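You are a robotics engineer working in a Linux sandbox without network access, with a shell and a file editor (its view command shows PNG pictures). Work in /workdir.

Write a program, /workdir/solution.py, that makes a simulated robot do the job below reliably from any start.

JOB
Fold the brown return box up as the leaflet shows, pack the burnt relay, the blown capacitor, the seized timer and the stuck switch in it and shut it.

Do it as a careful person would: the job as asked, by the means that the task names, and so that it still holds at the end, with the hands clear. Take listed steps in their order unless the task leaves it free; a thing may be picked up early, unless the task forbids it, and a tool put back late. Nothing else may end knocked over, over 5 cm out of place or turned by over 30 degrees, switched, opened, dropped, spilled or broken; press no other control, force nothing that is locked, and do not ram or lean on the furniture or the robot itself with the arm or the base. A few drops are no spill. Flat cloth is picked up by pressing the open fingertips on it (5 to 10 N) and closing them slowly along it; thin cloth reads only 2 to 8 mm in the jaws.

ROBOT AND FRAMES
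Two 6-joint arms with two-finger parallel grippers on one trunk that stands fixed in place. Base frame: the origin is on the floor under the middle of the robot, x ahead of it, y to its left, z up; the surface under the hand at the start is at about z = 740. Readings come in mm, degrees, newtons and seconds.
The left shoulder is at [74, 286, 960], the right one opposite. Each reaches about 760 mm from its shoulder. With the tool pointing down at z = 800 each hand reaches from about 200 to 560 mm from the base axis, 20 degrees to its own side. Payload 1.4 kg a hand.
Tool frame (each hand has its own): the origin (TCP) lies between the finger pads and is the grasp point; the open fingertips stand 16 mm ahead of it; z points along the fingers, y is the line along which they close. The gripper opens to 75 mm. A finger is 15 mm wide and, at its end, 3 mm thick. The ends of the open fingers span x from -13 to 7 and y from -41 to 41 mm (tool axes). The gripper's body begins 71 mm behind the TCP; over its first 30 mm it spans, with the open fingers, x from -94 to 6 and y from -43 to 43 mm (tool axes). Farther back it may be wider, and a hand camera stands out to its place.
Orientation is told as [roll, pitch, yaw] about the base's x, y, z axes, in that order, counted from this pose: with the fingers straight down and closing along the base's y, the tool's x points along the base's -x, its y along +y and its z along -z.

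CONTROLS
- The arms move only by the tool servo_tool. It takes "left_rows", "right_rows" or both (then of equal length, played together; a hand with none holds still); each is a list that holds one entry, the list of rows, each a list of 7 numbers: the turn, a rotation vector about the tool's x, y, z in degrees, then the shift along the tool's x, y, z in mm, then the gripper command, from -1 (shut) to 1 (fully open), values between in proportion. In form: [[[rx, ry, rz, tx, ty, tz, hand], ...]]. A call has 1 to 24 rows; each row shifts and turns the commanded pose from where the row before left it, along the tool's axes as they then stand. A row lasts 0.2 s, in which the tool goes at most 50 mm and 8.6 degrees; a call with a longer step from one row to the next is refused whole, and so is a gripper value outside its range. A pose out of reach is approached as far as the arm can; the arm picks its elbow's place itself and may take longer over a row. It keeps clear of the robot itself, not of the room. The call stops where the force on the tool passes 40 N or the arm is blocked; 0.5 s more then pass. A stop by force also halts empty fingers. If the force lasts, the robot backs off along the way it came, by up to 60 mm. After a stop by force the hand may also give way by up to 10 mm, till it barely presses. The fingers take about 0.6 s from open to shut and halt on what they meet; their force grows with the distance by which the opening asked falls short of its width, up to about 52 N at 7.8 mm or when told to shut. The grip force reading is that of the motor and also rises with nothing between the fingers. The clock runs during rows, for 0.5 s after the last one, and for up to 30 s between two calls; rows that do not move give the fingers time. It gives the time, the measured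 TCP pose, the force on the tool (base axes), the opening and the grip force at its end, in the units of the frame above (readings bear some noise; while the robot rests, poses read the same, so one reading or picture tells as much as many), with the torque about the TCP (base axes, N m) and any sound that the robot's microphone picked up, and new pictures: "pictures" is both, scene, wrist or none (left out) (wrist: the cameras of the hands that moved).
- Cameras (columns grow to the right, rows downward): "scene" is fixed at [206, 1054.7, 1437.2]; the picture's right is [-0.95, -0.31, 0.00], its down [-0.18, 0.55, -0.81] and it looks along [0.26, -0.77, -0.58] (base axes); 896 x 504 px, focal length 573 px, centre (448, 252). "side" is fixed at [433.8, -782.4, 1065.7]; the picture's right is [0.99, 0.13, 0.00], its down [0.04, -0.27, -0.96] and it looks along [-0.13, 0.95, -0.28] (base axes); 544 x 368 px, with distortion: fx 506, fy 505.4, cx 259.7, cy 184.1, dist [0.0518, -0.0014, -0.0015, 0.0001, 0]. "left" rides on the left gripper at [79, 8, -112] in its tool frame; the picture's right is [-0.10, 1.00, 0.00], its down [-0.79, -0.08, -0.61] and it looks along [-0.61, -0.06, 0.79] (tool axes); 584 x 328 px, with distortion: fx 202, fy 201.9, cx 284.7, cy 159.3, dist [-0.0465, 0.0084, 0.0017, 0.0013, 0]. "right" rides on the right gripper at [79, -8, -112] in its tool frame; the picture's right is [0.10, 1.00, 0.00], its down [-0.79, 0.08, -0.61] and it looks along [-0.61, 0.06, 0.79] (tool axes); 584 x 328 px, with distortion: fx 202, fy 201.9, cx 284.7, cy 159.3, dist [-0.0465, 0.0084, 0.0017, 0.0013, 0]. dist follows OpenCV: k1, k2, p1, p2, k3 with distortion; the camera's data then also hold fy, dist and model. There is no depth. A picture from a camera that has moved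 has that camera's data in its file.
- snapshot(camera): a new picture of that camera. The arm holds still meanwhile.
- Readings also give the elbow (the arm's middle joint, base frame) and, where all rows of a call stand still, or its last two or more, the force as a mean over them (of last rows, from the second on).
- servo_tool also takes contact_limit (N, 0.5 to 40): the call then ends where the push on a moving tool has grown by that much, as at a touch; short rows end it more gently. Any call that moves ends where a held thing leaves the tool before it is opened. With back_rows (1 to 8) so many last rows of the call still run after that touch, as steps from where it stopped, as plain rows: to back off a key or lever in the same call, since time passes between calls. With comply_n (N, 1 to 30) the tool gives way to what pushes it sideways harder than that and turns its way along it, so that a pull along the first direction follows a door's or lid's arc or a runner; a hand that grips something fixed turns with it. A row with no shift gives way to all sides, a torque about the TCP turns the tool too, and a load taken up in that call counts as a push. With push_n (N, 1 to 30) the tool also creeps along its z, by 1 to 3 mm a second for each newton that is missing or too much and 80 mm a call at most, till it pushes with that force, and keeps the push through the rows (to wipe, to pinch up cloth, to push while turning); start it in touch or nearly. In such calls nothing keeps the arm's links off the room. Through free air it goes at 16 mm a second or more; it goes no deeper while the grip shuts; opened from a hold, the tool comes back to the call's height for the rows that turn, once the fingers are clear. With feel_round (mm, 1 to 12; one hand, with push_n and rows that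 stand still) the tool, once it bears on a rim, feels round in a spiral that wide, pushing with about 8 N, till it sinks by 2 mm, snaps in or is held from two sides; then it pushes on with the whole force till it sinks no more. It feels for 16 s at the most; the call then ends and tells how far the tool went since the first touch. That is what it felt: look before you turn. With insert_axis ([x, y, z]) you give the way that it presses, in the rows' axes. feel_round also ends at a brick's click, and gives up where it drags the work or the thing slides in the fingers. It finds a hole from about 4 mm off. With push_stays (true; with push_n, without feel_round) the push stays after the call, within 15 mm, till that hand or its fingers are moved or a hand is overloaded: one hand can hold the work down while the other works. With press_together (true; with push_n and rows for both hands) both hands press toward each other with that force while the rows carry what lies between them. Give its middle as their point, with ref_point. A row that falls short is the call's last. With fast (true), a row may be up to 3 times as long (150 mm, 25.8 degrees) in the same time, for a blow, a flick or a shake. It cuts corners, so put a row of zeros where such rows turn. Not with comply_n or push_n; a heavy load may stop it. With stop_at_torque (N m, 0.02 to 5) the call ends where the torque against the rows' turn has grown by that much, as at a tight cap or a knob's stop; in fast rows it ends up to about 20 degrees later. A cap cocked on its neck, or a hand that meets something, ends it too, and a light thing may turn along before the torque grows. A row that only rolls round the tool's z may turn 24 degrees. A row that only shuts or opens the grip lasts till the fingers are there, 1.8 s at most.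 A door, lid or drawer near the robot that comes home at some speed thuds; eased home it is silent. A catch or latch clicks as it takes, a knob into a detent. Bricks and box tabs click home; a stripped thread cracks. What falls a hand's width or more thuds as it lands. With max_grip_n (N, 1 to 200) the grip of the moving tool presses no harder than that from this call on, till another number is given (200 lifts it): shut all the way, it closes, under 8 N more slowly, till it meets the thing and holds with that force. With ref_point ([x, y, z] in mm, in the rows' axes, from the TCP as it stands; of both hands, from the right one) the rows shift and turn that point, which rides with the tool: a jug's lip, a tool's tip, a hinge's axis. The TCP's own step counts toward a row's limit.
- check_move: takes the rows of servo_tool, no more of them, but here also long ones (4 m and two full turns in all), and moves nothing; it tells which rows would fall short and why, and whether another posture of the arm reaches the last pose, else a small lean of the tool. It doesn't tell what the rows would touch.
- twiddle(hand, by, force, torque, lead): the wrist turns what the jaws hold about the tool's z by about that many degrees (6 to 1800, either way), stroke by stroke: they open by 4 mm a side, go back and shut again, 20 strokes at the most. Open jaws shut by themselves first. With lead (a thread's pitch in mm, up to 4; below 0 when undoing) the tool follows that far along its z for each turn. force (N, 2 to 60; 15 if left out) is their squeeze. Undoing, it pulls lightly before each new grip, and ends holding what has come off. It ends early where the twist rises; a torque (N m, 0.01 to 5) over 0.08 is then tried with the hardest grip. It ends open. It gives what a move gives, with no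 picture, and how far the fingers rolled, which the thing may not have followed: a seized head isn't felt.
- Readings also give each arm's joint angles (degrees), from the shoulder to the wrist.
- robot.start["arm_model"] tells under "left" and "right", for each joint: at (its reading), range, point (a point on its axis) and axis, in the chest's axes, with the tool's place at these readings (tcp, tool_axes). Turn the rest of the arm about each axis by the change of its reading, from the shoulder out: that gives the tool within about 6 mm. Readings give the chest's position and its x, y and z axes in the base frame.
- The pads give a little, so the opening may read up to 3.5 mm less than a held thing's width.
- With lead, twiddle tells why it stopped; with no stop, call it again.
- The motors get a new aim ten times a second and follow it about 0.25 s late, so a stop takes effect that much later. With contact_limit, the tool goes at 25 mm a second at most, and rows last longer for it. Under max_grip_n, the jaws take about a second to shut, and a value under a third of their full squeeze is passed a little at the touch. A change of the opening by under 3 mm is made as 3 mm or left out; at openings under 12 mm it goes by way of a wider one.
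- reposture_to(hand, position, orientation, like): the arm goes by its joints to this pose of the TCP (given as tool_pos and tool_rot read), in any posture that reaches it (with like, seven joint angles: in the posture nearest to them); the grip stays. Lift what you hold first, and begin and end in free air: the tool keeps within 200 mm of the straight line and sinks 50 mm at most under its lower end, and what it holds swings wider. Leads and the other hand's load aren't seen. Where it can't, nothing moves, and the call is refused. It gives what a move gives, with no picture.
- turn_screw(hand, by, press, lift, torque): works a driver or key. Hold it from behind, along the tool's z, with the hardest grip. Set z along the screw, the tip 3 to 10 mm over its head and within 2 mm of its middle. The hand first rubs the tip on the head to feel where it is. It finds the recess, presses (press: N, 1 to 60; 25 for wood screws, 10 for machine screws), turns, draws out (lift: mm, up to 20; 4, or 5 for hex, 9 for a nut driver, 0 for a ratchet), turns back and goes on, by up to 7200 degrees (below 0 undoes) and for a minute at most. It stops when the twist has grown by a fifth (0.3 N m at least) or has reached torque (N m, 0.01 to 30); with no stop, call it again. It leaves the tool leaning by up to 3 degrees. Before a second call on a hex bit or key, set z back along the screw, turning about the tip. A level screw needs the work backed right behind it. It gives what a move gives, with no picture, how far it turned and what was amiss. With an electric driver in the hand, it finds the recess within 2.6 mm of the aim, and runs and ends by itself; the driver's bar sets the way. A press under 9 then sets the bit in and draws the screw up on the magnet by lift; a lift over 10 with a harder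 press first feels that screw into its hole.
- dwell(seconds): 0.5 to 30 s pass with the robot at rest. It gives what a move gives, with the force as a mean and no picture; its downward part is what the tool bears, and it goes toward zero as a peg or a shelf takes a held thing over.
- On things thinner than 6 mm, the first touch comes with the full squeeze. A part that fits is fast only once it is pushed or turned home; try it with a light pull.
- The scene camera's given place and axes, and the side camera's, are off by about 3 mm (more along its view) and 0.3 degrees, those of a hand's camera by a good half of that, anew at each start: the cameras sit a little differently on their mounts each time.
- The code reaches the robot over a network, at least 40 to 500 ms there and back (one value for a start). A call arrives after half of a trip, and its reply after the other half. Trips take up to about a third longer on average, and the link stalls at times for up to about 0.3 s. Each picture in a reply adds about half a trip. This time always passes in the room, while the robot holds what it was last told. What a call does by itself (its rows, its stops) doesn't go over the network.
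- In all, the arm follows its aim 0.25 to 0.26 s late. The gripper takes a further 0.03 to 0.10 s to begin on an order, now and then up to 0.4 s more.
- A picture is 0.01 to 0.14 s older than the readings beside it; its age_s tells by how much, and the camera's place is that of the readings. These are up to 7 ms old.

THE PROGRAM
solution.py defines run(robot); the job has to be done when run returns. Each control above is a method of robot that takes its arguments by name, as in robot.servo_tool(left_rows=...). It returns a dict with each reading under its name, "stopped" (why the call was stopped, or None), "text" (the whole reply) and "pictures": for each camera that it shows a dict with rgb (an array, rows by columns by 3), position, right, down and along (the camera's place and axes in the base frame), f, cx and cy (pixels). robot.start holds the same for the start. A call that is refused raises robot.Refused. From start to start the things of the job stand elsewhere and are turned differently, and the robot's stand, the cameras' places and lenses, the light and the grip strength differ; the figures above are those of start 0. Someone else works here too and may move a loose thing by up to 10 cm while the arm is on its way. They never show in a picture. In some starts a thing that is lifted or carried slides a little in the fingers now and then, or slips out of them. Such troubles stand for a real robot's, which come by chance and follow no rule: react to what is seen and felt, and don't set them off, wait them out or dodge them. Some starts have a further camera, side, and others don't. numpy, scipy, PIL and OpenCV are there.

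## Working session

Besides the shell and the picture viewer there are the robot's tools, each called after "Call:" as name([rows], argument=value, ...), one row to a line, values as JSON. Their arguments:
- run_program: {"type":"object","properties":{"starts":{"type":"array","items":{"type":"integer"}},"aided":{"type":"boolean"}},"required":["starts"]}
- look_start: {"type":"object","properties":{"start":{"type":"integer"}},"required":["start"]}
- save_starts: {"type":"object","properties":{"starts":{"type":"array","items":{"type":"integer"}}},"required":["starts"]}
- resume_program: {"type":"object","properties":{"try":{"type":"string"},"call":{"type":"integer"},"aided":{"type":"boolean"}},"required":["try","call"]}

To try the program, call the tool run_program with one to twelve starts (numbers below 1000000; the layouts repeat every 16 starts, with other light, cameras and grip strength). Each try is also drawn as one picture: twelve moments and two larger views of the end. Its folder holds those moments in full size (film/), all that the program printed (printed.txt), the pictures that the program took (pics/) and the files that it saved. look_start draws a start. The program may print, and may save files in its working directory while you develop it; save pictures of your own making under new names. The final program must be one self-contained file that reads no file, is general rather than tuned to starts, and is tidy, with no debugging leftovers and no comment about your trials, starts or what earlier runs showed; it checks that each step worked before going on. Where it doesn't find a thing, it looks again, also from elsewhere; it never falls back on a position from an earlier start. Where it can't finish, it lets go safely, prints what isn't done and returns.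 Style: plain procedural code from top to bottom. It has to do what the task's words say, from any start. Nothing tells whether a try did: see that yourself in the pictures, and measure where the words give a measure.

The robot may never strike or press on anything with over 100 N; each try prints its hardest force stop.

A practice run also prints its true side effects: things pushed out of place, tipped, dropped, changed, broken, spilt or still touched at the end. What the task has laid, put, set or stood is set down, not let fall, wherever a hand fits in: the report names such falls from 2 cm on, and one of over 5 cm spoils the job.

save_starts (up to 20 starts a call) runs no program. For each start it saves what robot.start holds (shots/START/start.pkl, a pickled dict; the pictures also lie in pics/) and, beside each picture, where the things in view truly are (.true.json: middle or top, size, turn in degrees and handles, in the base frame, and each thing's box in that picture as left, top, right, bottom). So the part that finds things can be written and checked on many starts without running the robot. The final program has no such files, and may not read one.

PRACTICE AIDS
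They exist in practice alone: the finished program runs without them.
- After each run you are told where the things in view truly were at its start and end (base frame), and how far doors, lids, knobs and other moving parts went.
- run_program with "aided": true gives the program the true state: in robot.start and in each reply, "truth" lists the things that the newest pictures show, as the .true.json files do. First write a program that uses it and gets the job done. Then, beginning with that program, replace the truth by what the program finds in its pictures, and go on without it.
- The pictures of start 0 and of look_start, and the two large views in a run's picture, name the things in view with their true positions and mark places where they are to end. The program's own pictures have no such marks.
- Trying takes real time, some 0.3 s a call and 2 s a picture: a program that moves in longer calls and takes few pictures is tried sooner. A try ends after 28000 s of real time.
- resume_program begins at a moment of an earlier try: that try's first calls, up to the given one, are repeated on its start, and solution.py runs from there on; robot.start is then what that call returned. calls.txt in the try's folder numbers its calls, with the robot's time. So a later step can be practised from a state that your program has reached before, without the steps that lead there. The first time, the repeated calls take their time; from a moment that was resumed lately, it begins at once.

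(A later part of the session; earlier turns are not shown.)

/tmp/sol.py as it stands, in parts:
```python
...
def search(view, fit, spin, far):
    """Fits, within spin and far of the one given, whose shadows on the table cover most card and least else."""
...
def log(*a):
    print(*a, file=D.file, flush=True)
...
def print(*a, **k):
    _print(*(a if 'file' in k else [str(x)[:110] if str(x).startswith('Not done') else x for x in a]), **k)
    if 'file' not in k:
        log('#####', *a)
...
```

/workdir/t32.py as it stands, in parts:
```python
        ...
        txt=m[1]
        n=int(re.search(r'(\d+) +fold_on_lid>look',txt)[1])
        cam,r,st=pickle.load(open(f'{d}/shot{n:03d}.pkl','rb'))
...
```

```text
truly, at the start (base frame, mm): brown return box middle [396.0, 243.0, 741.0], turned -81.0 degrees; burnt relay middle [622.0, 31.0, 750.0], turned 99.0 degrees; brown return box inside top [398.0, 243.0, 743.0], turned -81.0 degrees; blown capacitor middle [410.0, 16.0, 750.0], turned -32.0 degrees; seized timer middle [524.0, 38.0, 751.0], turned 2.0 degrees; stuck switch middle [453.0, -51.0, 750.0], turned 3.0 degrees; brown return box right front ear middle [309.0, 111.0, 741.0], turned to -0.0 degrees (shut 90.0, open 0.0); brown return box front wall middle [292.0, 226.0, 741.0], turned to -0.0 degrees (shut 90.0, open 0.0); brown return box wall top middle [264.0, 221.0, 741.0], turned to -0.0 degrees (shut 90.0, open 0.0); brown return box inner wall middle [237.0, 217.0, 741.0], turned to 0.0 degrees (shut 90.0, open 0.0); brown return box left front ear middle [272.0, 340.0, 741.0], turned to -0.0 degrees (shut 90.0, open 0.0); brown return box right side middle [415.0, 128.0, 741.0], turned to 0.0 degrees (shut 90.0, open 0.0); brown return box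 left side middle [378.0, 358.0, 741.0], turned to 0.0 degrees (shut 90.0, open 0.0); brown return box back wall middle [501.0, 260.0, 741.0], turned to -0.0 degrees (shut 90.0, open 0.0); brown return box left back ear middle [482.0, 375.0, 741.0], turned to 0.0 degrees (shut 90.0, open 0.0); brown return box right back ear middle [520.0, 146.0, 741.0], turned to 0.0 degrees (shut 90.0, open 0.0)
truly, at the end (base frame, mm): brown return box middle [396.0, 243.0, 741.0], turned -81.0 degrees; burnt relay middle [622.0, 31.0, 750.0], turned 99.0 degrees; brown return box inside top [398.0, 243.0, 743.0], turned -81.0 degrees; blown capacitor middle [616.0, -334.0, 750.0], turned -1.0 degrees; seized timer middle [538.0, -335.0, 751.0], turned 1.0 degrees; stuck switch middle [625.0, -262.0, 750.0], turned -1.0 degrees; brown return box right back ear middle [520.0, 146.0, 741.0], turned to 0.0 degrees (shut 90.0, open 0.0); brown return box right lid wing middle [621.0, 173.0, 741.0], turned to 0.0 degrees (shut 90.0, open 0.0); brown return box right side middle [415.0, 128.0, 741.0], turned to 0.0 degrees (shut 90.0, open 0.0); brown return box back wall middle [501.0, 260.0, 741.0], turned to -0.0 degrees (shut 90.0, open 0.0); brown return box lid middle [601.0, 277.0, 741.0], turned to 0.0 degrees (shut 90.0, open 0.0); brown return box right front ear middle [309.0, 111.0, 741.0], turned to -0.0 degrees (shut 90.0, open 0.0); brown return box lid flap middle [696.0, 292.0, 741.0], turned to 0.0 degrees (shut 90.0, open 0.0); brown return box front wall middle [292.0, 226.0, 741.0], turned to -0.0 degrees (shut 90.0, open 0.0); brown return box left lid wing middle [587.0, 382.0, 741.0], turned to 0.0 degrees (shut 90.0, open 0.0); brown return box left back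 ear middle [482.0, 375.0, 741.0], turned to 0.0 degrees (shut 90.0, open 0.0)
truly, parts that move: brown return box right front ear turns from 90 (shut) to 0 (open) degrees: -0 at the start, -0 to -0 on the way, -0 at the end; brown return box front wall turns from 90 (shut) to 0 (open) degrees: -0 at the start, -0 to -0 on the way, -0 at the end; brown return box wall top turns from 90 (shut) to 0 (open) degrees: -0 at the start, -0 to -0 on the way, -0 at the end; brown return box inner wall turns from 90 (shut) to 0 (open) degrees: 0 at the start, 0 to 0 on the way, 0 at the end; brown return box left front ear turns from 90 (shut) to 0 (open) degrees: -0 at the start, -0 to -0 on the way, -0 at the end; brown return box right side turns from 90 (shut) to 0 (open) degrees: 0 at the start, 0 to 0 on the way, 0 at the end; brown return box left side turns from 90 (shut) to 0 (open) degrees: 0 at the start, 0 to 0 on the way, 0 at the end; brown return box back wall turns from 90 (shut) to 0 (open) degrees: -0 at the start, -0 to -0 on the way, -0 at the end
Trouble when trying to clear the table: the right hand was stopped on its way.
Trouble when trying to clear the table: the left hand was stopped on its way.
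Trouble when trying to clear the table: the left hand was stopped on its way.
The hands could not be drawn back: the left hand was stopped on its way.
Not done: clear the table, bend the left side, bend the right side, raise the left side, raise the right side,
0:0/0s 1:0/87s FAILED  real 336

start 192: the program ran to its end; ended at 1109 s after 614 calls; force stops 3, the hardest at 41 N; side effects: none; picture: runs/072_start192/film.png
truly, at the start (base frame, mm): brown return box middle [341.0, 112.0, 741.0], turned -86.0 degrees; burnt relay middle [310.0, -73.0, 750.0], turned 96.0 degrees; brown return box inside top [342.0, 112.0, 743.0], turned -86.0 degrees; blown capacitor middle [442.0, -248.0, 750.0], turned -79.0 degrees; seized timer middle [530.0, -114.0, 751.0], turned 115.0 degrees; stuck switch middle [207.0, -96.0, 750.0], turned -111.0 degrees; brown return box front wall middle [235.0, 105.0, 741.0], turned to -0.0 degrees (shut 90.0, open 0.0); brown return box wall top middle [207.0, 104.0, 741.0], turned to -0.0 degrees (shut 90.0, open 0.0); brown return box right side middle [348.0, -4.0, 741.0], turned to 0.0 degrees (shut 90.0, open 0.0); brown return box inner wall middle [179.0, 102.0, 741.0], turned to 0.0 degrees (shut 90.0, open 0.0); brown return box right front ear middle [241.0, -11.0, 741.0], turned to -0.0 degrees (shut 90.0, open 0.0); brown return box left side middle [333.0, 228.0, 741.0], turned to 0.0 degrees (shut 90.0, open 0.0); brown return box back wall middle [447.0, 119.0, 741.0], turned to -0.0 degrees (shut 90.0, open 0.0); brown return box left front ear middle [226.0, 221.0, 741.0], turned to -0.0 degrees (shut 90.0, open 0.0); brown return box right back ear middle [454.0, 3.0, 741.0], turned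 to 0.0 degrees (shut 90.0, open 0.0); brown return box left back ear middle [439.0, 234.0, 741.0], turned to 0.0 degrees (shut 90.0, open 0.0)
truly, at the end (base frame, mm): brown return box middle [410.0, -300.0, 741.0], turned 14.0 degrees; burnt relay middle [359.0, -278.0, 753.0], turned 14.0 degrees; brown return box inside top [409.0, -298.0, 743.0], turned 14.0 degrees; blown capacitor middle [452.0, -319.0, 753.0], turned -165.0 degrees; seized timer middle [444.0, -260.0, 754.0], turned -167.0 degrees; stuck switch middle [371.0, -339.0, 753.0], turned -167.0 degrees; brown return box left lid wing middle [308.0, -246.0, 852.0], turned to 92.1 degrees (shut 90.0, open 0.0); brown return box left side middle [321.0, -322.0, 766.0], turned to 89.6 degrees (shut 90.0, open 0.0); brown return box left front ear middle [368.0, -391.0, 766.0], turned to 89.6 degrees (shut 90.0, open 0.0); brown return box lid flap middle [389.0, -215.0, 946.0], turned to -41.6 degrees (shut 90.0, open 0.0); brown return box wall top middle [428.0, -376.0, 790.0], turned to 91.8 degrees (shut 90.0, open 0.0); brown return box left back ear middle [328.0, -238.0, 766.0], turned to 86.7 degrees (shut 90.0, open 0.0); brown return box inner wall middle [427.0, -373.0, 766.0], turned to 87.4 degrees (shut 90.0, open 0.0); brown return box front wall middle [429.0, -380.0, 766.0], turned to 89.4 degrees (shut 90.0, open 0.0); brown return box lid middle [387.0, -207.0, 854.0], turned to 53.5 degrees (shut 90.0, open 0.0); brown return box back wall middle [387.0, -205.0, 760.0], turned to 49.7 degrees (shut 90.0, open 0.0)
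truly, parts that move: brown return box front wall turns from 90 (shut) to 0 (open) degrees: -0 at the start, -0 to 90.6 on the way, 89.4 at the end; brown return box wall top turns from 90 (shut) to 0 (open) degrees: -0 at the start, -0.1 to 98.4 on the way, 91.8 at the end; brown return box right side turns from 90 (shut) to 0 (open) degrees: 0 at the start, 0 to 158.6 on the way, 91.2 at the end; brown return box inner wall turns from 90 (shut) to 0 (open) degrees: 0 at the start, 0 to 110.1 on the way, 87.4 at the end; brown return box right front ear turns from 90 (shut) to 0 (open) degrees: -0 at the start, -71.6 to 172 on the way, 89.6 at the end; brown return box left side turns from 90 (shut) to 0 (open) degrees: 0 at the start, 0 to 161.8 on the way, 89.6 at the end; brown return box back wall turns from 90 (shut) to 0 (open) degrees: -0 at the start, -0 to 90.8 on the way, 49.7 at the end; brown return box left front ear turns from 90 (shut) to 0 (open) degrees: -0 at the start, -78.9 to 165.7 on the way, 89.6 at the end
Trouble when trying to fold in the right front ear: the right front ear does not stay in.
Trouble when trying to fold in the left front ear: the left front ear does not stay in.
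Trouble when trying to shut the lid: the lid does not stay shut.
Trouble when trying to shut the lid: the box has been moved.
Trouble when trying to shut the lid: the right hand missed the side wall.
Not done: shut the lid.
0:0/0s 1:0/163s 2:86/30s 3:102/18s 4:113/71s 5:160/92s 6:217/79s 7:255/64s 8:285/34s 9:301/32s 10:316/97s 11:367/13s 12:376/73s 13:420/101s 14:481/42s 15:503/21s 16:513/89s 17:569/83s FAILED  real 6070
```

```bash
cd /workdir; cat lg; for d in 202 204; do echo "--- $d"; sed -n '/===== 12/,/=====  13/p' runs/072_start$d/log.txt | grep -v "FIT" | sed 's/fold_on_lid>//' | cut -c1-170 | sed -n '9,48p'; done
```

```text
#!/usr/bin/env python3
"""lg TRY FROM TO [all|brief]: compact log"""
import sys,re,glob
d=sorted(glob.glob(f'/workdir/runs/{sys.argv[1]}*'))[0]; lo,hi=(int(sys.argv[2]),int(sys.argv[3])) if len(sys.argv)>3 else (0,9999); mode=sys.argv[-1]
head=''; ch={}
L=open(d+'/log.txt').read().split('\n'); n=0; last={}; true={}
def angles(l): return {k:int(v) for k,v in re.findall(r'\b([A-Z]{2,3}e?)=(-?\d+)',l)}
for i,l in enumerate(L):
    m=re.match(r'(\d+) ',l)
    if m: n=int(m[1])
    flagged=i+1<len(L) and '!!' in L[i+1]
    show=lo<=n<=hi
    if ' TRUE' in l and m:
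        true=angles(l); ch={k:v for k,v in true.items() if abs(v-last.get(k,0))>2}; last.update(ch); box=re.search(r'box\S+ t\S+',l); box=box[0] if box else ''
        head=f"{n} {l.split(' TRUE')[0].split()[-1][0]}: "+' '.join(f'{k}={v}' for k,v in ch.items())+' '+box.replace(' t0','')
        continue
    if not show: continue
    if 'FIT' in l or 'LOCATE' in l:
        f=angles(l); uns=re.findall(r"\('([a-z ]+)'",l)
        bad={k:v for k,v in f.items() if (k in true and abs(v-true[k])>4) or (uns and k in ch)}
        b=re.search(r'box\S+',l)[0]; g=re.search(r'good (\S+)',l)
        if mode!='brief' or uns or not g or float(g[1])<0.8: print(head,'|',' '.join(l.split()[:3]) if 'LOCATE' in l else 'failed' if 'failed' in l else '',' '.join(f'{k}={v}' for k,v in bad.items()),b,g[1] if g else '')
        continue
    if m and ' r' in l:
        name=l.split()[2].split('>')[-1]
        if not flagged and mode!='all' and (mode=='brief' or name in ('go','unpin','go_both','release')): continue
        l=f"{n} {name} "+' '.join(l.split()[4:])
        l=l.replace('-0,','0,').replace('-0)','0)').replace(' o0','')
    elif l.strip().startswith(('PARTS','SPOTS','PUSH')) and mode=='brief': continue
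    print(re.sub(r'\(the readings are from.*|; the commanded.*| cpu [\d.]+|approached as far as the arm can','',l.strip())[:200])
--- 202
292 3362/653 slide>release r4 R(-75,59,79) e(-1,-2,-4) F(1,-1,-2) o30 
293     slide>look right TRUE RS=92 RFe=90 RBe=86 WT=91 IW=88 FW=89 BW=16 LFe=90 LBe=89 LS=92 box(310,-47,741,4 t0)
294 3389/659 poise>go_both r21 L(-18,191,89) e(-4,-1,1) F(-0,1,0) o0 R(162,222,64) e(5,2,-2) F(1,-0,0) o0 
295     poise>look left TRUE BW=16 LBe=89 RBe=86 LS=92 RS=92 WT=91 box(310,-47,741,4 t0)
296     look right TRUE BW=16 LBe=89 RBe=86 LS=92 RS=92 WT=91 box(310,-47,741,4 t0)
297 3410/662 get_under r7 R(150,218,8) e(-0,6,21) F(1,-3,7) o0 
298 3422/665 get_under r8 R(107,219,14) e(3,-1,-2) F(1,2,-1) o0 
299 3431/666 fold_wing>fold_on_lid r4 R(107,217,7) e(-2,16,34) F(2,-2,7) o0 
300 3464/671 pin r19 L(-16,190,-2) e(38,52,91) F(-3,-1,22) o0 R(107,217,7) e(-2,16,34) F(1,-1,6) o0 
301 3477/673 sweep r4 R(104,217,17) e(13,-6,-24) F(1,1,-5) o0 
302 3493/675 sweep r4 R(97,220,23) e(23,-2,-21) F(3,3,-4) o0 
303 3506/676 sweep r3 R(82,220,30) e(26,-3,-10) F(6,-4,-1) o0 
304 3518/677 sweep r2 R(67,220,34) e(24,-2,-7) F(1,3,1) o0 
305 3542/680 sweep r9 R(70,208,-1) e(9,41,42) F(2,4,13) o0 
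306 3568/683 sweep r13 R(122,219,103) e(1,-1,-5) F(0,0,-2) o0 
307 3587/686 unpin r10 L(-15,187,98) e(-3,-2,-5) F(2,5,0) o0 
308 3594/688 go r3 L(-4,158,99) e(-4,-2,-6) F(3,4,0) o0 
309     look left TRUE RW=55 BW=15 LBe=89 RBe=86 LS=92 RS=92 WT=91 box(306,-43,741,4 t0)
310 3612/691 poise>go_both r7 L(-18,191,88) e(-3,-1,-0) F(-0,-1,-0) o0 R(161,220,71) e(5,0,5) F(-1,-2,1) o0 
311     poise>look left TRUE RW=55 BW=15 LBe=89 RBe=86 LS=92 RS=92 WT=91 box(306,-43,741,4 t0)
312     look right TRUE RW=55 BW=15 LBe=89 RBe=86 LS=92 RS=92 WT=91 box(306,-43,741,4 t0)
313 3631/695 get_under r7 R(151,220,9) e(1,8,23) F(2,2,4) o0 
314 3644/697 get_under r9 R(106,220,16) e(3,0,-1) F(0,2,0) o0 
315 3654/699 fold_wing>fold_on_lid r5 R(108,218,9) e(-2,20,34) F(1,-3,6) o0 
316 3684/704 pin r18 L(-9,185,-0) e(43,51,93) F(-3,0,21) o0 R(108,218,9) e(-2,20,34) F(1,-1,7) o0 
317 3694/705 sweep r3 R(101,219,23) e(3,-2,-5) F(1,3,-2) o0 
318 3712/707 sweep r5 R(93,221,30) e(10,0,-3) F(2,-5,0) o0 
319 3723/708 sweep r2 R(85,221,31) e(16,-1,-2) F(4,-6,-0) o0 
320 3735/710 sweep r1 R(78,221,33) e(18,-1,-1) F(4,-2,1) o0 
321 3755/712 sweep r8 R(76,209,-1) e(12,43,44) F(5,-1,12) o0 
322 3782/716 sweep r13 R(122,217,104) e(1,-2,-6) F(-0,1,-1) o0 
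323 3800/718 unpin r10 L(-11,182,95) e(-3,-4,-6) F(-1,-2,-2) o0 
324 3807/720 go r3 L(-4,158,99) e(-4,-2,-6) F(2,2,-0) o0 
325     look left TRUE RW=57 BW=15 LBe=89 RBe=86 LS=92 RS=92 WT=91 box(306,-43,741,4 t0)
326 3826/723 poise>go_both r7 L(-17,190,86) e(-3,-2,-2) F(2,3,0) o0 R(162,222,70) e(5,2,3) F(-0,2,-0) o0 
327     poise>look left TRUE RW=57 BW=15 LBe=89 RBe=86 LS=92 RS=92 WT=91 box(306,-43,741,4 t0)
328     look right TRUE RW=57 BW=15 LBe=89 RBe=86 LS=92 RS=92 WT=91 box(306,-43,741,4 t0)
329 3847/727 get_under r7 R(151,215,9) e(1,6,23) F(1,-3,6) o0 
330 3860/729 get_under r8 R(108,219,14) e(4,-1,-3) F(0,4,-0) o0 
331 3867/731 fold_wing>fold_on_lid r4 R(108,218,8) e(-0,19,34) F(2,-3,8) o0 
--- 204
302     slide>look right TRUE RS=92 RFe=90 RBe=87 WT=90 IW=89 FW=89 BW=16 LFe=90 LBe=87 LS=90 box(311,-36,741,-1 t0)
303 3752/733 poise>go_both r23 L(-20,192,90) e(-5,-0,2) F(-0,1,0) o0 R(158,222,66) e(2,2,-0) F(0,0,-0) o0 
304     poise>look left TRUE BW=16 LBe=87 RBe=87 LS=90 RS=92 WT=90 box(311,-36,741,-1 t0)
305     look right TRUE BW=16 LBe=87 RBe=87 LS=90 RS=92 WT=90 box(311,-36,741,-1 t0)
306 3772/737 get_under r7 R(153,216,5) e(-1,3,18) F(1,-0,4) o0 
307 3782/739 get_under r8 R(107,220,9) e(3,-1,-4) F(-0,1,-1) o0 
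308 3792/741 fold_wing>fold_on_lid r4 R(108,219,4) e(-2,18,31) F(3,1,6) o0 
309 3824/746 pin r19 L(-30,192,-4) e(32,53,94) F(-4,-3,23) o0 R(108,219,3) e(-2,18,31) F(1,2,7) o0 
310 3838/747 sweep r4 R(107,219,9) e(12,-4,-27) F(0,3,-6) o0 
311 3848/749 sweep r2 R(104,220,17) e(19,-4,-27) F(2,2,-5) o0 
312 3861/750 sweep r3 R(96,220,23) e(28,-3,-23) F(4,0,-2) o0 
313 3873/752 sweep r3 R(77,219,28) e(28,-4,-11) F(5,-5,-2) o0 
314 3885/753 sweep r2 R(73,220,29) e(32,-1,-12) F(3,2,-1) o0 
315 3908/756 sweep r9 R(78,212,-1) e(13,45,41) F(4,-0,15) o0 
316 3937/759 sweep r13 R(122,218,101) e(0,-3,-7) F(-0,2,-0) o0 
317 3957/762 unpin r10 L(-32,189,91) e(-6,-6,-7) F(-0,1,-0) o0 
318 3965/764 go r3 L(-5,157,101) e(-5,-3,-4) F(2,3,2) o0 
319     look left TRUE RW=57 BW=16 RBe=87 LBe=87 RS=92 LS=90 WT=90 box(311,-33,741,-2 t0)
320 3982/767 poise>go_both r7 L(-19,190,90) e(-4,-2,2) F(0,0,1) o0 R(158,219,69) e(1,-1,2) F(1,1,0) o0 
321     poise>look left TRUE RW=57 BW=16 LBe=87 RBe=87 LS=90 RS=92 WT=90 box(311,-33,741,-2 t0)
322     look right TRUE RW=57 BW=16 LBe=87 RBe=87 LS=90 RS=92 WT=90 box(311,-33,741,-2 t0)
323 4001/771 get_under r7 R(151,217,5) e(-3,2,18) F(-0,-5,4) o0 
324 4012/774 get_under r8 R(106,218,9) e(3,-2,-4) F(1,3,-2) o0 
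325 4021/776 fold_wing>fold_on_lid r4 R(107,218,4) e(-3,18,32) F(2,-4,8) o0 
326 4053/780 pin r19 L(-32,194,-3) e(34,65,95) F(-6,-2,22) o0 R(107,218,4) e(-3,18,32) F(1,-1,7) o0 
327 4063/782 sweep r3 R(102,218,15) e(2,-4,-9) F(0,-1,-0) o0 
328 4076/784 sweep r4 R(97,222,25) e(8,0,-7) F(1,-2,0) o0 
329 4089/785 sweep r3 R(87,221,30) e(14,-1,-2) F(1,-0,0) o0 
330 4101/786 sweep r2 R(77,222,30) e(15,-0,-3) F(3,-4,0) o0 
331 4111/788 sweep r1 R(75,222,31) e(19,0,-3) F(4,0,1) o0 
332 4119/789 sweep r1 R(75,222,31) e(22,0,-4) F(3,1,1) o0 
333 4127/790 sweep r1 R(74,222,31) e(24,-0,-5) F(2,4,1) o0 
334 4138/791 sweep r1 R(74,221,31) e(26,-1,-6) F(4,-1,0) o0 
335 4157/794 sweep r9 R(77,213,-0) e(10,45,42) F(5,0,14) o0 
336 4181/797 sweep r13 R(122,219,102) e(0,-1,-6) F(-0,-1,-1) o0 
337 4199/800 unpin r10 L(-31,191,90) e(-4,-3,-7) F(-0,-2,-0) o0 
338 4207/802 go r4 L(-4,160,97) e(-4,-0,-8) F(-1,-1,-0) o0 
339     look left TRUE RW=58 BW=16 RBe=87 LBe=87 RS=92 LS=90 WT=90 box(311,-33,741,-2 t0)
340 4223/806 poise>go_both r7 L(-17,191,92) e(-2,-1,4) F(0,-0,1) o0 R(157,219,70) e(0,-1,3) F(0,0,1) o0 
341     poise>look left TRUE RW=58 BW=16 LBe=87 RBe=87 LS=90 RS=92 WT=90 box(311,-33,741,-2 t0)
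```

```bash
cd /workdir; diff <(sed -n '/^def finger/,/^def rock(/p' p_bak_0730/e_fold.py) <(sed -n '/^def finger/,/^def rock(/p' p/e_fold.py); cat > t43.py <<'EOF'
import re,glob,sys
for d in sorted(glob.glob('runs/064_*')+glob.glob('runs/072_*')):
    L=open(d+'/log.txt').read().split('\n'); step=None; seq=[]; tz=None; prev={}; 
    for i,l in enumerate(L):
        m=re.match(r'===== (\d+)',l)
        if m: step=int(m[1]); cnt=0; ang=0
        if step not in (12,13): continue
        H='R' if step==12 else 'L'; s=1 if step==12 else -1
        p=re.search(H+r'\((-?\d+),(-?\d+),(-?\d+)\) e\((-?\d+),(-?\d+),(-?\d+)\)',l)
        if '>get_under' in l and p and not seq and tz is None: tz=int(p[3])
        if '>sweep' in l and p: seq.append((s*int(p[1]),int(p[3]),s*int(p[4])))
        if 'TRUE' in l and seq:
            m=re.search(H+r'W=(-?\d+)',l); new=int(m[1]) if m else 0
            cnt+=1
            if cnt<=3: print(d[5:8],d[-3:],H,'tz',tz,'from',ang,'->',new,'|',' '.join('%d,%d'%q[:2] for q in seq[-5:-2]),'e',seq[-3][2] if len(seq)>2 else '','| press %d,%d'%seq[-2][:2],'n',len(seq)-2)
            ang=new; seq=[]; tz=None
EOF
python3 t43.py
```

```text
15,16c15,16
< def get_under(hand, K, length, depth=10):
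<     """Feels for the table beside a panel, then slips the shut fingertips under its edge."""
---
> def get_under(hand, K, length, depth, height):
>     """Feels for the table beside a panel, then slips the shut fingertips under its edge, a little above the table."""
21,22c21,22
<     move(hand, [to(arc(K, 0, length + 22) + ahead + 2 * UP, R), to(arc(K, 0, length + 4) + 2 * UP),
<                 to(arc(K, 0, length - depth - 5) + 3 * UP)], step=12)
---
>     move(hand, [to(arc(K, 0, length + 22) + ahead + 12 * UP, R), to(arc(K, 0, length + 4) + height * UP),
>                 to(arc(K, 0, length - depth - 5) + height * UP)], step=12)
29,30c29,31
<     push, lever = 3.8 if stands < 40 else 1.5, length - 12
<     peak = np.interp(stands, [40, 58, 70], [116, 122, 108]) if press else 100
---
>     push, lever = 3.8 if stands < 40 else 1.5, length - 12 - 3 * (45 < stands < 75)
>     peak = np.interp(stands, [58, 70], [122, 108]) if press else 100
>     K.middle[2] += 0.65 * (S.origin[2] + 1.5 - K.middle[2])
55a57,234
> def finger_end(hand, side):
>     return tip(hand, pad(read_pose(hand)[1], side, opening(hand)))
> 
> 
> def stand_back():
>     """The left hand's open jaws stand the back wall up against the tray, which the right hand stops.
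> 
>     Gives the place where the lower finger bears on that wall."""
>     R = across('right', at(0, -80), -S.V, 45)
>     go_both((at(0, 350, 55), facing('left', 54), 75), (at(0, -140, 75), R, 0))
>     look('right', unsure=[('back wall', 10, 90), ('lid', -12, 80), ('flap', 0, 76)])
>     stop = at(0, -86, 28) + lag('right')
>     look('left')
>     move_both([backing(at(0, 285, 14), 54)], [to(stop - 25 * S.V), to(stop)], 15)
>     move_both([backing(at(0, v, z), 54, push, down) for v, z, push, down in ((160, 30, 2, 0), (110, 35, 3, 1), (83, 35, 7, 1))],
>               [pressing('right', stop, R, 4 * S.V, rows=10)], 14)
>     back = finger_end('left', S.V)
>     move_both([backing(back, 41, 5, 2, 4)], [to(None)], 14)
>     move_both([backing(back, 41, 1.5, 2.5, 3)], [to(stop, R, rows=3), to(stop - 50 * S.V + 20 * UP)], 25)
>     expect('back wall', 90)
>     return back
> 
> 
> def tip_lid(back, lean):
>     """Leans the left hand till its upper finger holds the lid at the angle for tucking the flap. Gives that lean."""
>     R = across('right', S.origin, -S.V, 65)
>     for _ in range(5):
>         move_both([backing(back, lean, 1.5, 2.5, 3)], [to(at(-30, -140, 70), turn(R[:, 1], -10) @ R, 75)], 25)
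>         expect('lid', 65)
>         look('right', unsure=[('lid', 38, 84), ('flap', 0, 76)])
>         if abs(fold('lid') - 65) < 4:
>             return lean
>         lean += np.clip(fold('lid') - 65, -9, 9)
>     raise Trouble('the lid would not lean over')
> 
> 
> def curl_flap(back, lean):
>     """Folds a flap that stands out too straight, by pushing on its edge with the flank of the shut fingers."""
>     R, edge = across('right', at(0, -80), -S.V, 0), on_panel('flap', 0, 324)
>     start, end = edge - 28 * S.V - 24 * UP, on_panel('flap', 0, 324, -4, {'flap': 100}) - 8 * UP
>     move('right', [to(start - 20 * S.V, R, 0), to(start)], step=20)
>     for share, push in ((0.4, 2), (0.7, 6), (0.9, 9), (0.3, 0)):
>         move_both([backing(back, lean, max(push, 1.5), 2.5, 3)],
>                   [pressing('right', start + share * (end - start), R, push * (S.V - 0.15 * UP), rows=3)], 12)
>     move('right', [to(start - 20 * S.V)])
>     expect('flap', 52)
> 
> 
> def tuck_flap(back, lean):
>     """The right hand's upper finger folds the flap in till its lower one meets the front wall, then lowers it behind that."""
>     lid, flap, ahead = fold('lid'), fold('flap'), lag('right')
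>     touch = on_panel('flap', 0, 283.7 + 28, -1.5)
>     move('right', [tucking(touch + ahead + share * (14 * UP - 12 * S.V), 75, 60) for share in (2, 0)], step=12)
>     for share, push in ((0.3, 1.5), (0.6, 3), (0.85, 6), (1, 13)):
>         place = on_panel('flap', 0, 283.7 + 28, -1.5, {'lid': lid + share * (67 - lid), 'flap': flap + share * (102 - flap)})
>         move_both([backing(back, lean, max(push, 2), 2.5, 3)], [tucking(place, 75, 60, push, 0.7, 3)], 12)
>     if not flap_is_folded():
>         move_both([backing(back, lean, 1.5, 2.5, 4)], [tucking(touch - 30 * S.V, 75, 60, rows=4)], 15)
>         raise Trouble('the finger slid off the flap')
>     lower = finger_end('right', -S.V)
>     for front, gap, rear in ((68, 42, 3), (56, 28, 8), (43, 21, 12)):
>         move_both([backing(back, lean - rear, 13, 2.5, 3)], [tucking(lower, front, gap, 13, 2, 3, -1)], 12)
>     upper = finger_end('right', S.V)
>     move_both([backing(back, lean - 19, 3, 4, 4)], [tucking(upper, 43, 21, 0, 2, 4)], 15)
>     move_both([backing(back, lean - 25, 2, 6, 4)],
>               [tucking(upper - 25 * S.V + 3 * UP, 43, 21, rows=4), to(upper - 45 * S.V + 50 * UP)], 15)
>     believe(np.r_[at(0, np.clip(in_box(lower)[1] + 78, -15, 15)), S.fit[3:]])
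> 
> 
> def flap_is_folded():
>     """Whether the flap points down at the front wall, unless the right hand's camera plainly shows otherwise."""
>     view, unsure = take_view('right'), [('flap', 20, 120), ('lid', 56, 86)]
>     fit = fit_view(view, 8, 1.5, unsure)
>     return support(view, fit)[2] < 0.8 or sum(fit[FOLDS + NAMES.index(name)] for name, _, _ in unsure) > 135
> 
> 
> def lid_is_shut():
>     """Whether a picture from the front shows the lid shut rather than in one of the ways that it springs open."""
>     move('right', [tucking(at(0, -190, 120), 55, 75)])
>     view, fits = take_view('right'), []
>     for angles in ((90, 90, 90), (88, 64, 30), (65, 54, 50), (50, 53, 50)):
>         for name, angle in zip(('back wall', 'lid', 'flap'), angles):
>             expect(name, angle)
>         unsure = [(name, fold(name) - 10, fold(name) + 4) for name in ('lid', 'back wall', 'flap')]
>         fits.append(fit_view(view, 14, 4, unsure))
>     fit = max(fits, key=lambda fit: merit(view, fit))
>     adopt(fit, unsure)
>     return support(view, fit)[2] > 0.75 and fold('lid') + fold('back wall') > 172
> 
> 
> def shut_lid():
>     if misplaced(box_pose(), MAIN_STATION) > 4:
>         bring(MAIN_STATION)
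>     back = stand_back()
>     lean = tip_lid(back, 41)
>     if fold('flap') < 45 or S.attempt and fold('flap') < 52:
>         curl_flap(back, lean)
>         lean = tip_lid(back, lean)
>     tuck_flap(back, lean)
>     R, rim = across('right', at(0, -65), S.V), at(0, -65, 52)
>     go('right', rim + 45 * UP, R, 24, clear=0)
>     ahead = lag('right') * [1, 1, 0]
>     move('right', [to(rim + ahead), pressing('right', rim + ahead, R, -10 * UP)], step=8)
>     back = finger_end('left', S.V)
>     move_both([backing(back + 5 * S.V + 5 * UP, 20), backing(back + 40 * S.V + 70 * UP, 30)], [to(None)], 15)
>     move('right', [to(rim + ahead, R), to(rim + 20 * UP, rows=3), to(rim + 60 * UP - 30 * S.V)], step=15)
>     rest('left')
>     if not lid_is_shut():
>         expect('flap', 55)
>         raise Trouble('the lid does not stay shut')
> 
> 
> # ---------------------------------------------------------------- the job
> 
> STEPS = [('find the box', first_look), ('clear the table', clear_table),
>          ('bend the left side', bend_side, 'left'), ('bend the right side', bend_side, 'right'),
>          ('raise the left side', raise_side, 'left'), ('raise the right side', raise_side, 'right'),
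>          ('fold in the right front ear', fold_ear, 'right', -1), ('fold in the left front ear', fold_ear, 'left', -1),
>          ('fold in the right back ear', fold_ear, 'right', 1), ('fold in the left back ear', fold_ear, 'left', 1),
>          ('fold the front wall', fold_front), ('bend the back wall', bend_back),
>          ('fold the right wing', fold_wing, 'right'), ('fold the left wing', fold_wing, 'left'),
>          ('fold the flap', fold_flap), ('raise the back wall', raise_back),
>          ('pack the parts', pack), ('shut the lid', shut_lid)]
> ATTEMPTS = 4
> 
> 
> def begin(robot):
>     S.robot, S.reply = robot, robot.start
>     S.command = {hand: read_pose(hand) for hand in HANDS}
>     S.gap = {hand: opening(hand) for hand in HANDS}
>     S.twist, S.pinned, S.carrying, S.changed = dict.fromkeys(HANDS, 0), {}, None, []
>     S.camera, S.compared, S.offset = 'scene', set(), {camera: np.zeros(3) for camera in ('scene', *HANDS)}
>     S.creased, S.askew = np.zeros(len(PANELS), bool), dict.fromkeys(HANDS, np.zeros(3))
>     S.spots, S.parked, S.packed, S.missed, S.surveys, S.clicks = [], [], [], [], 0, 0
>     S.first_views = [make_view(camera, robot.start['pictures'][camera]) for camera in ('scene', *HANDS)]
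>     believe(np.r_[430, 130, TABLE, np.zeros(3 + len(PANELS))])
> 
> 
> def let_go():
>     """Sets down what is carried, and draws both hands back from the box."""
>     if S.carrying:
>         S.spots.append(S.carrying[1])
>         put_down(*S.carrying, 68)
>     for hand in sorted(HANDS, key=lambda hand: hand in S.pinned):
>         if hand in S.pinned:
>             unpin(hand)
>         elif tip(hand)[2] < TABLE + 70:
>             move(hand, [to(tip(hand), read_pose(hand)[1])])
>             release(hand, np.clip(opening(hand) + 12, 25, 75), -70 * read_pose(hand)[1][:, 2])
> 
> 
> def carry_out(what, step, *arguments):
>     """Does a step, and starts it anew after trouble. Tells whether it got done."""
>     S.changed, S.margin = [], 10
>     for S.attempt in range(ATTEMPTS):
>         try:
>             if S.attempt:
>                 let_go()
>                 find_again()
>             step(*arguments)
>             return True
>         except (Trouble, S.robot.Refused) as trouble:
>             print('Trouble when trying to %s: %s.' % (what, trouble))
>     return False
> 
> 
> def run(robot):
>     begin(robot)
>     todo = list(STEPS)
>     while todo and carry_out(*todo[0]):
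>         todo.pop(0)
>     try:
>         let_go()
>         for hand in HANDS:
>             rest(hand)
>     except (Trouble, robot.Refused) as trouble:
>         print('The hands could not be drawn back: %s.' % trouble)
>     print('Not done: %s.' % ', '.join(step[0] for step in todo) if todo else 'The box is folded, packed and shut.')
064 176 R tz 4 from 0 -> 54 | 104,17 94,25 78,30 e 28 | press 81,-1 n 4
064 176 R tz 5 from 54 -> 94 | 79,34 78,33 73,34 e 32 | press 55,7 n 7
064 176 L tz -5 from 0 -> 68 | 114,13 100,28 86,35 e 44 | press 62,34 n 4
064 176 L tz -5 from 68 -> 95 | 88,31 83,29 76,30 e 36 | press 67,8 n 6
064 179 R tz 0 from 0 -> 95 | 83,26 80,26 77,26 e 43 | press 61,4 n 6
064 179 L tz 8 from 0 -> 93 | 109,29 81,42 70,40 e 36 | press 52,9 n 5
064 181 R tz 3 from 0 -> 53 | 102,18 90,30 73,33 e 24 | press 73,4 n 4
064 181 R tz 4 from 53 -> 92 | 73,37 72,37 72,38 e 30 | press 59,8 n 10
064 181 L tz 4 from 0 -> 55 | 108,21 94,34 75,37 e 31 | press 78,0 n 4
064 181 L tz 5 from 55 -> 93 | 75,36 74,36 72,37 e 37 | press 53,8 n 8
064 183 R tz 3 from 0 -> 54 | 102,13 96,20 78,27 e 24 | press 79,0 n 4
064 183 R tz 3 from 54 -> 96 | 81,28 79,27 76,28 e 40 | press 62,6 n 7
064 183 L tz 11 from 0 -> 48 | 124,25 114,37 77,51 e 35 | press 35,58 n 4
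064 183 L tz 11 from 48 -> 55 | 88,38 77,42 72,43 e 21 | press 77,5 n 5
064 183 L tz 11 from 55 -> 57 | 91,43 80,47 71,44 e 18 | press 78,5 n 5
064 185 R tz 4 from 0 -> 93 | 98,23 82,29 75,31 e 34 | press 56,4 n 5
064 185 L tz -4 from 0 -> 62 | 111,15 99,29 81,34 e 37 | press 63,36 n 4
064 185 L tz -4 from 62 -> 93 | 80,31 78,31 77,31 e 35 | press 61,5 n 8
064 187 R tz 0 from 0 -> 94 | 80,29 78,29 74,30 e 52 | press 58,9 n 8
064 187 L tz 3 from 0 -> 93 | 95,33 76,36 73,36 e 34 | press 55,8 n 5
064 189 R tz 2 from 0 -> 94 | 79,30 79,30 76,31 e 47 | press 62,8 n 7
064 189 L tz 8 from 0 -> 53 | 107,27 93,38 74,39 e 32 | press 77,0 n 4
064 189 L tz 9 from 53 -> 46 | 98,41 85,42 61,42 e 4 | press 65,4 n 4
064 189 L tz 9 from 46 -> 47 | 106,31 95,41 72,43 e 3 | press 64,4 n 3
064 191 R tz 2 from 0 -> 55 | 96,23 80,27 78,27 e 36 | press 83,1 n 5
064 191 R tz 3 from 55 -> 94 | 76,33 76,33 71,34 e 34 | press 54,8 n 8
064 191 L tz 2 from 0 -> 94 | 95,34 80,38 74,36 e 39 | press 60,11 n 5
072 192 R tz 4 from 0 -> 54 | 101,17 88,29 74,30 e 28 | press 78,-1 n 4
072 192 R tz 4 from 54 -> 93 | 78,29 76,30 72,30 e 35 | press 56,5 n 8
072 192 L tz -4 from 0 -> 7 | 96,41 72,39 65,36 e 4 | press 67,5 n 4
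072 192 L tz -4 from 7 -> 62 | 113,15 102,30 85,39 e 38 | press 62,39 n 4
072 192 L tz -4 from 62 -> 93 | 80,34 78,34 73,35 e 34 | press 61,8 n 8
072 193 R tz 1 from 0 -> 94 | 76,28 75,29 73,29 e 40 | press 57,7 n 7
072 193 L tz 5 from 0 -> 59 | 76,32 74,33 73,33 e 43 | press 81,4 n 6
072 193 L tz 6 from 59 -> 59 | 75,31 75,31 74,32 e 36 | press 79,4 n 9
072 193 L tz 5 from 59 -> 59 | 76,31 75,31 74,31 e 40 | press 79,4 n 10
072 194 R tz 2 from 0 -> 55 | 96,22 79,28 74,28 e 32 | press 79,-1 n 5
072 194 R tz 2 from 55 -> 94 | 79,27 77,27 68,29 e 34 | press 54,6 n 8
072 194 L tz 0 from 0 -> 93 | 99,32 78,39 69,35 e 31 | press 56,7 n 5
072 197 R tz 3 from 0 -> 55 | 75,31 74,31 73,31 e 44 | press 77,4 n 8
072 197 R tz 6 from 55 -> 55 | 76,29 75,29 75,28 e 36 | press 76,5 n 9
072 197 R tz 6 from 55 -> 55 | 76,29 75,29 74,29 e 42 | press 76,5 n 11
072 198 R tz -1 from 0 -> 95 | 79,29 74,29 62,33 e 40 | press 48,11 n 8
072 198 L tz -1 from 0 -> 93 | 99,30 81,37 68,34 e 33 | press 51,8 n 5
072 199 R tz 2 from 0 -> 94 | 79,28 75,27 74,27 e 39 | press 63,4 n 6
072 199 L tz 9 from 0 -> 54 | 95,33 80,36 67,39 e 27 | press 73,3 n 4
072 199 L tz 8 from 54 -> 54 | 87,31 78,35 71,36 e 15 | press 75,3 n 4
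072 199 L tz 8 from 54 -> 55 | 88,32 79,35 72,37 e 15 | press 75,3 n 4
072 200 R tz 2 from 0 -> 94 | 77,28 75,27 72,28 e 49 | press 60,7 n 8
072 200 L tz 3 from 0 -> 61 | 96,33 75,36 69,35 e 30 | press 84,0 n 5
072 200 L tz 3 from 61 -> 61 | 77,34 77,34 76,34 e 25 | press 84,0 n 7
072 200 L tz 3 from 61 -> 62 | 78,33 77,33 76,33 e 30 | press 84,0 n 8
072 202 R tz 8 from 0 -> 55 | 97,23 82,30 67,34 e 24 | press 70,-1 n 4
072 202 R tz 9 from 55 -> 57 | 93,30 85,31 78,33 e 18 | press 76,-1 n 4
072 202 R tz 9 from 57 -> 58 | 91,29 83,29 76,31 e 17 | press 75,0 n 4
072 204 R tz 5 from 0 -> 57 | 96,23 77,28 73,29 e 32 | press 78,-1 n 5
072 204 R tz 5 from 57 -> 58 | 75,31 74,31 74,31 e 26 | press 77,0 n 8
072 204 R tz 6 from 58 -> 58 | 74,32 74,32 74,32 e 24 | press 79,3 n 8
072 205 R tz 2 from 0 -> 53 | 99,24 78,35 71,35 e 29 | press 75,3 n 5
072 205 R tz 1 from 53 -> 94 | 78,30 76,29 73,29 e 43 | press 59,7 n 9
072 205 L tz 7 from 0 -> 6 | 110,16 99,28 e 26 | press 56,47 n 2
072 205 L tz 9 from 6 -> 54 | 101,30 93,31 75,41 e 40 | press 55,44 n 4
072 205 L tz 9 from 54 -> 55 | 91,29 83,31 74,33 e 19 | press 76,2 n 4
```

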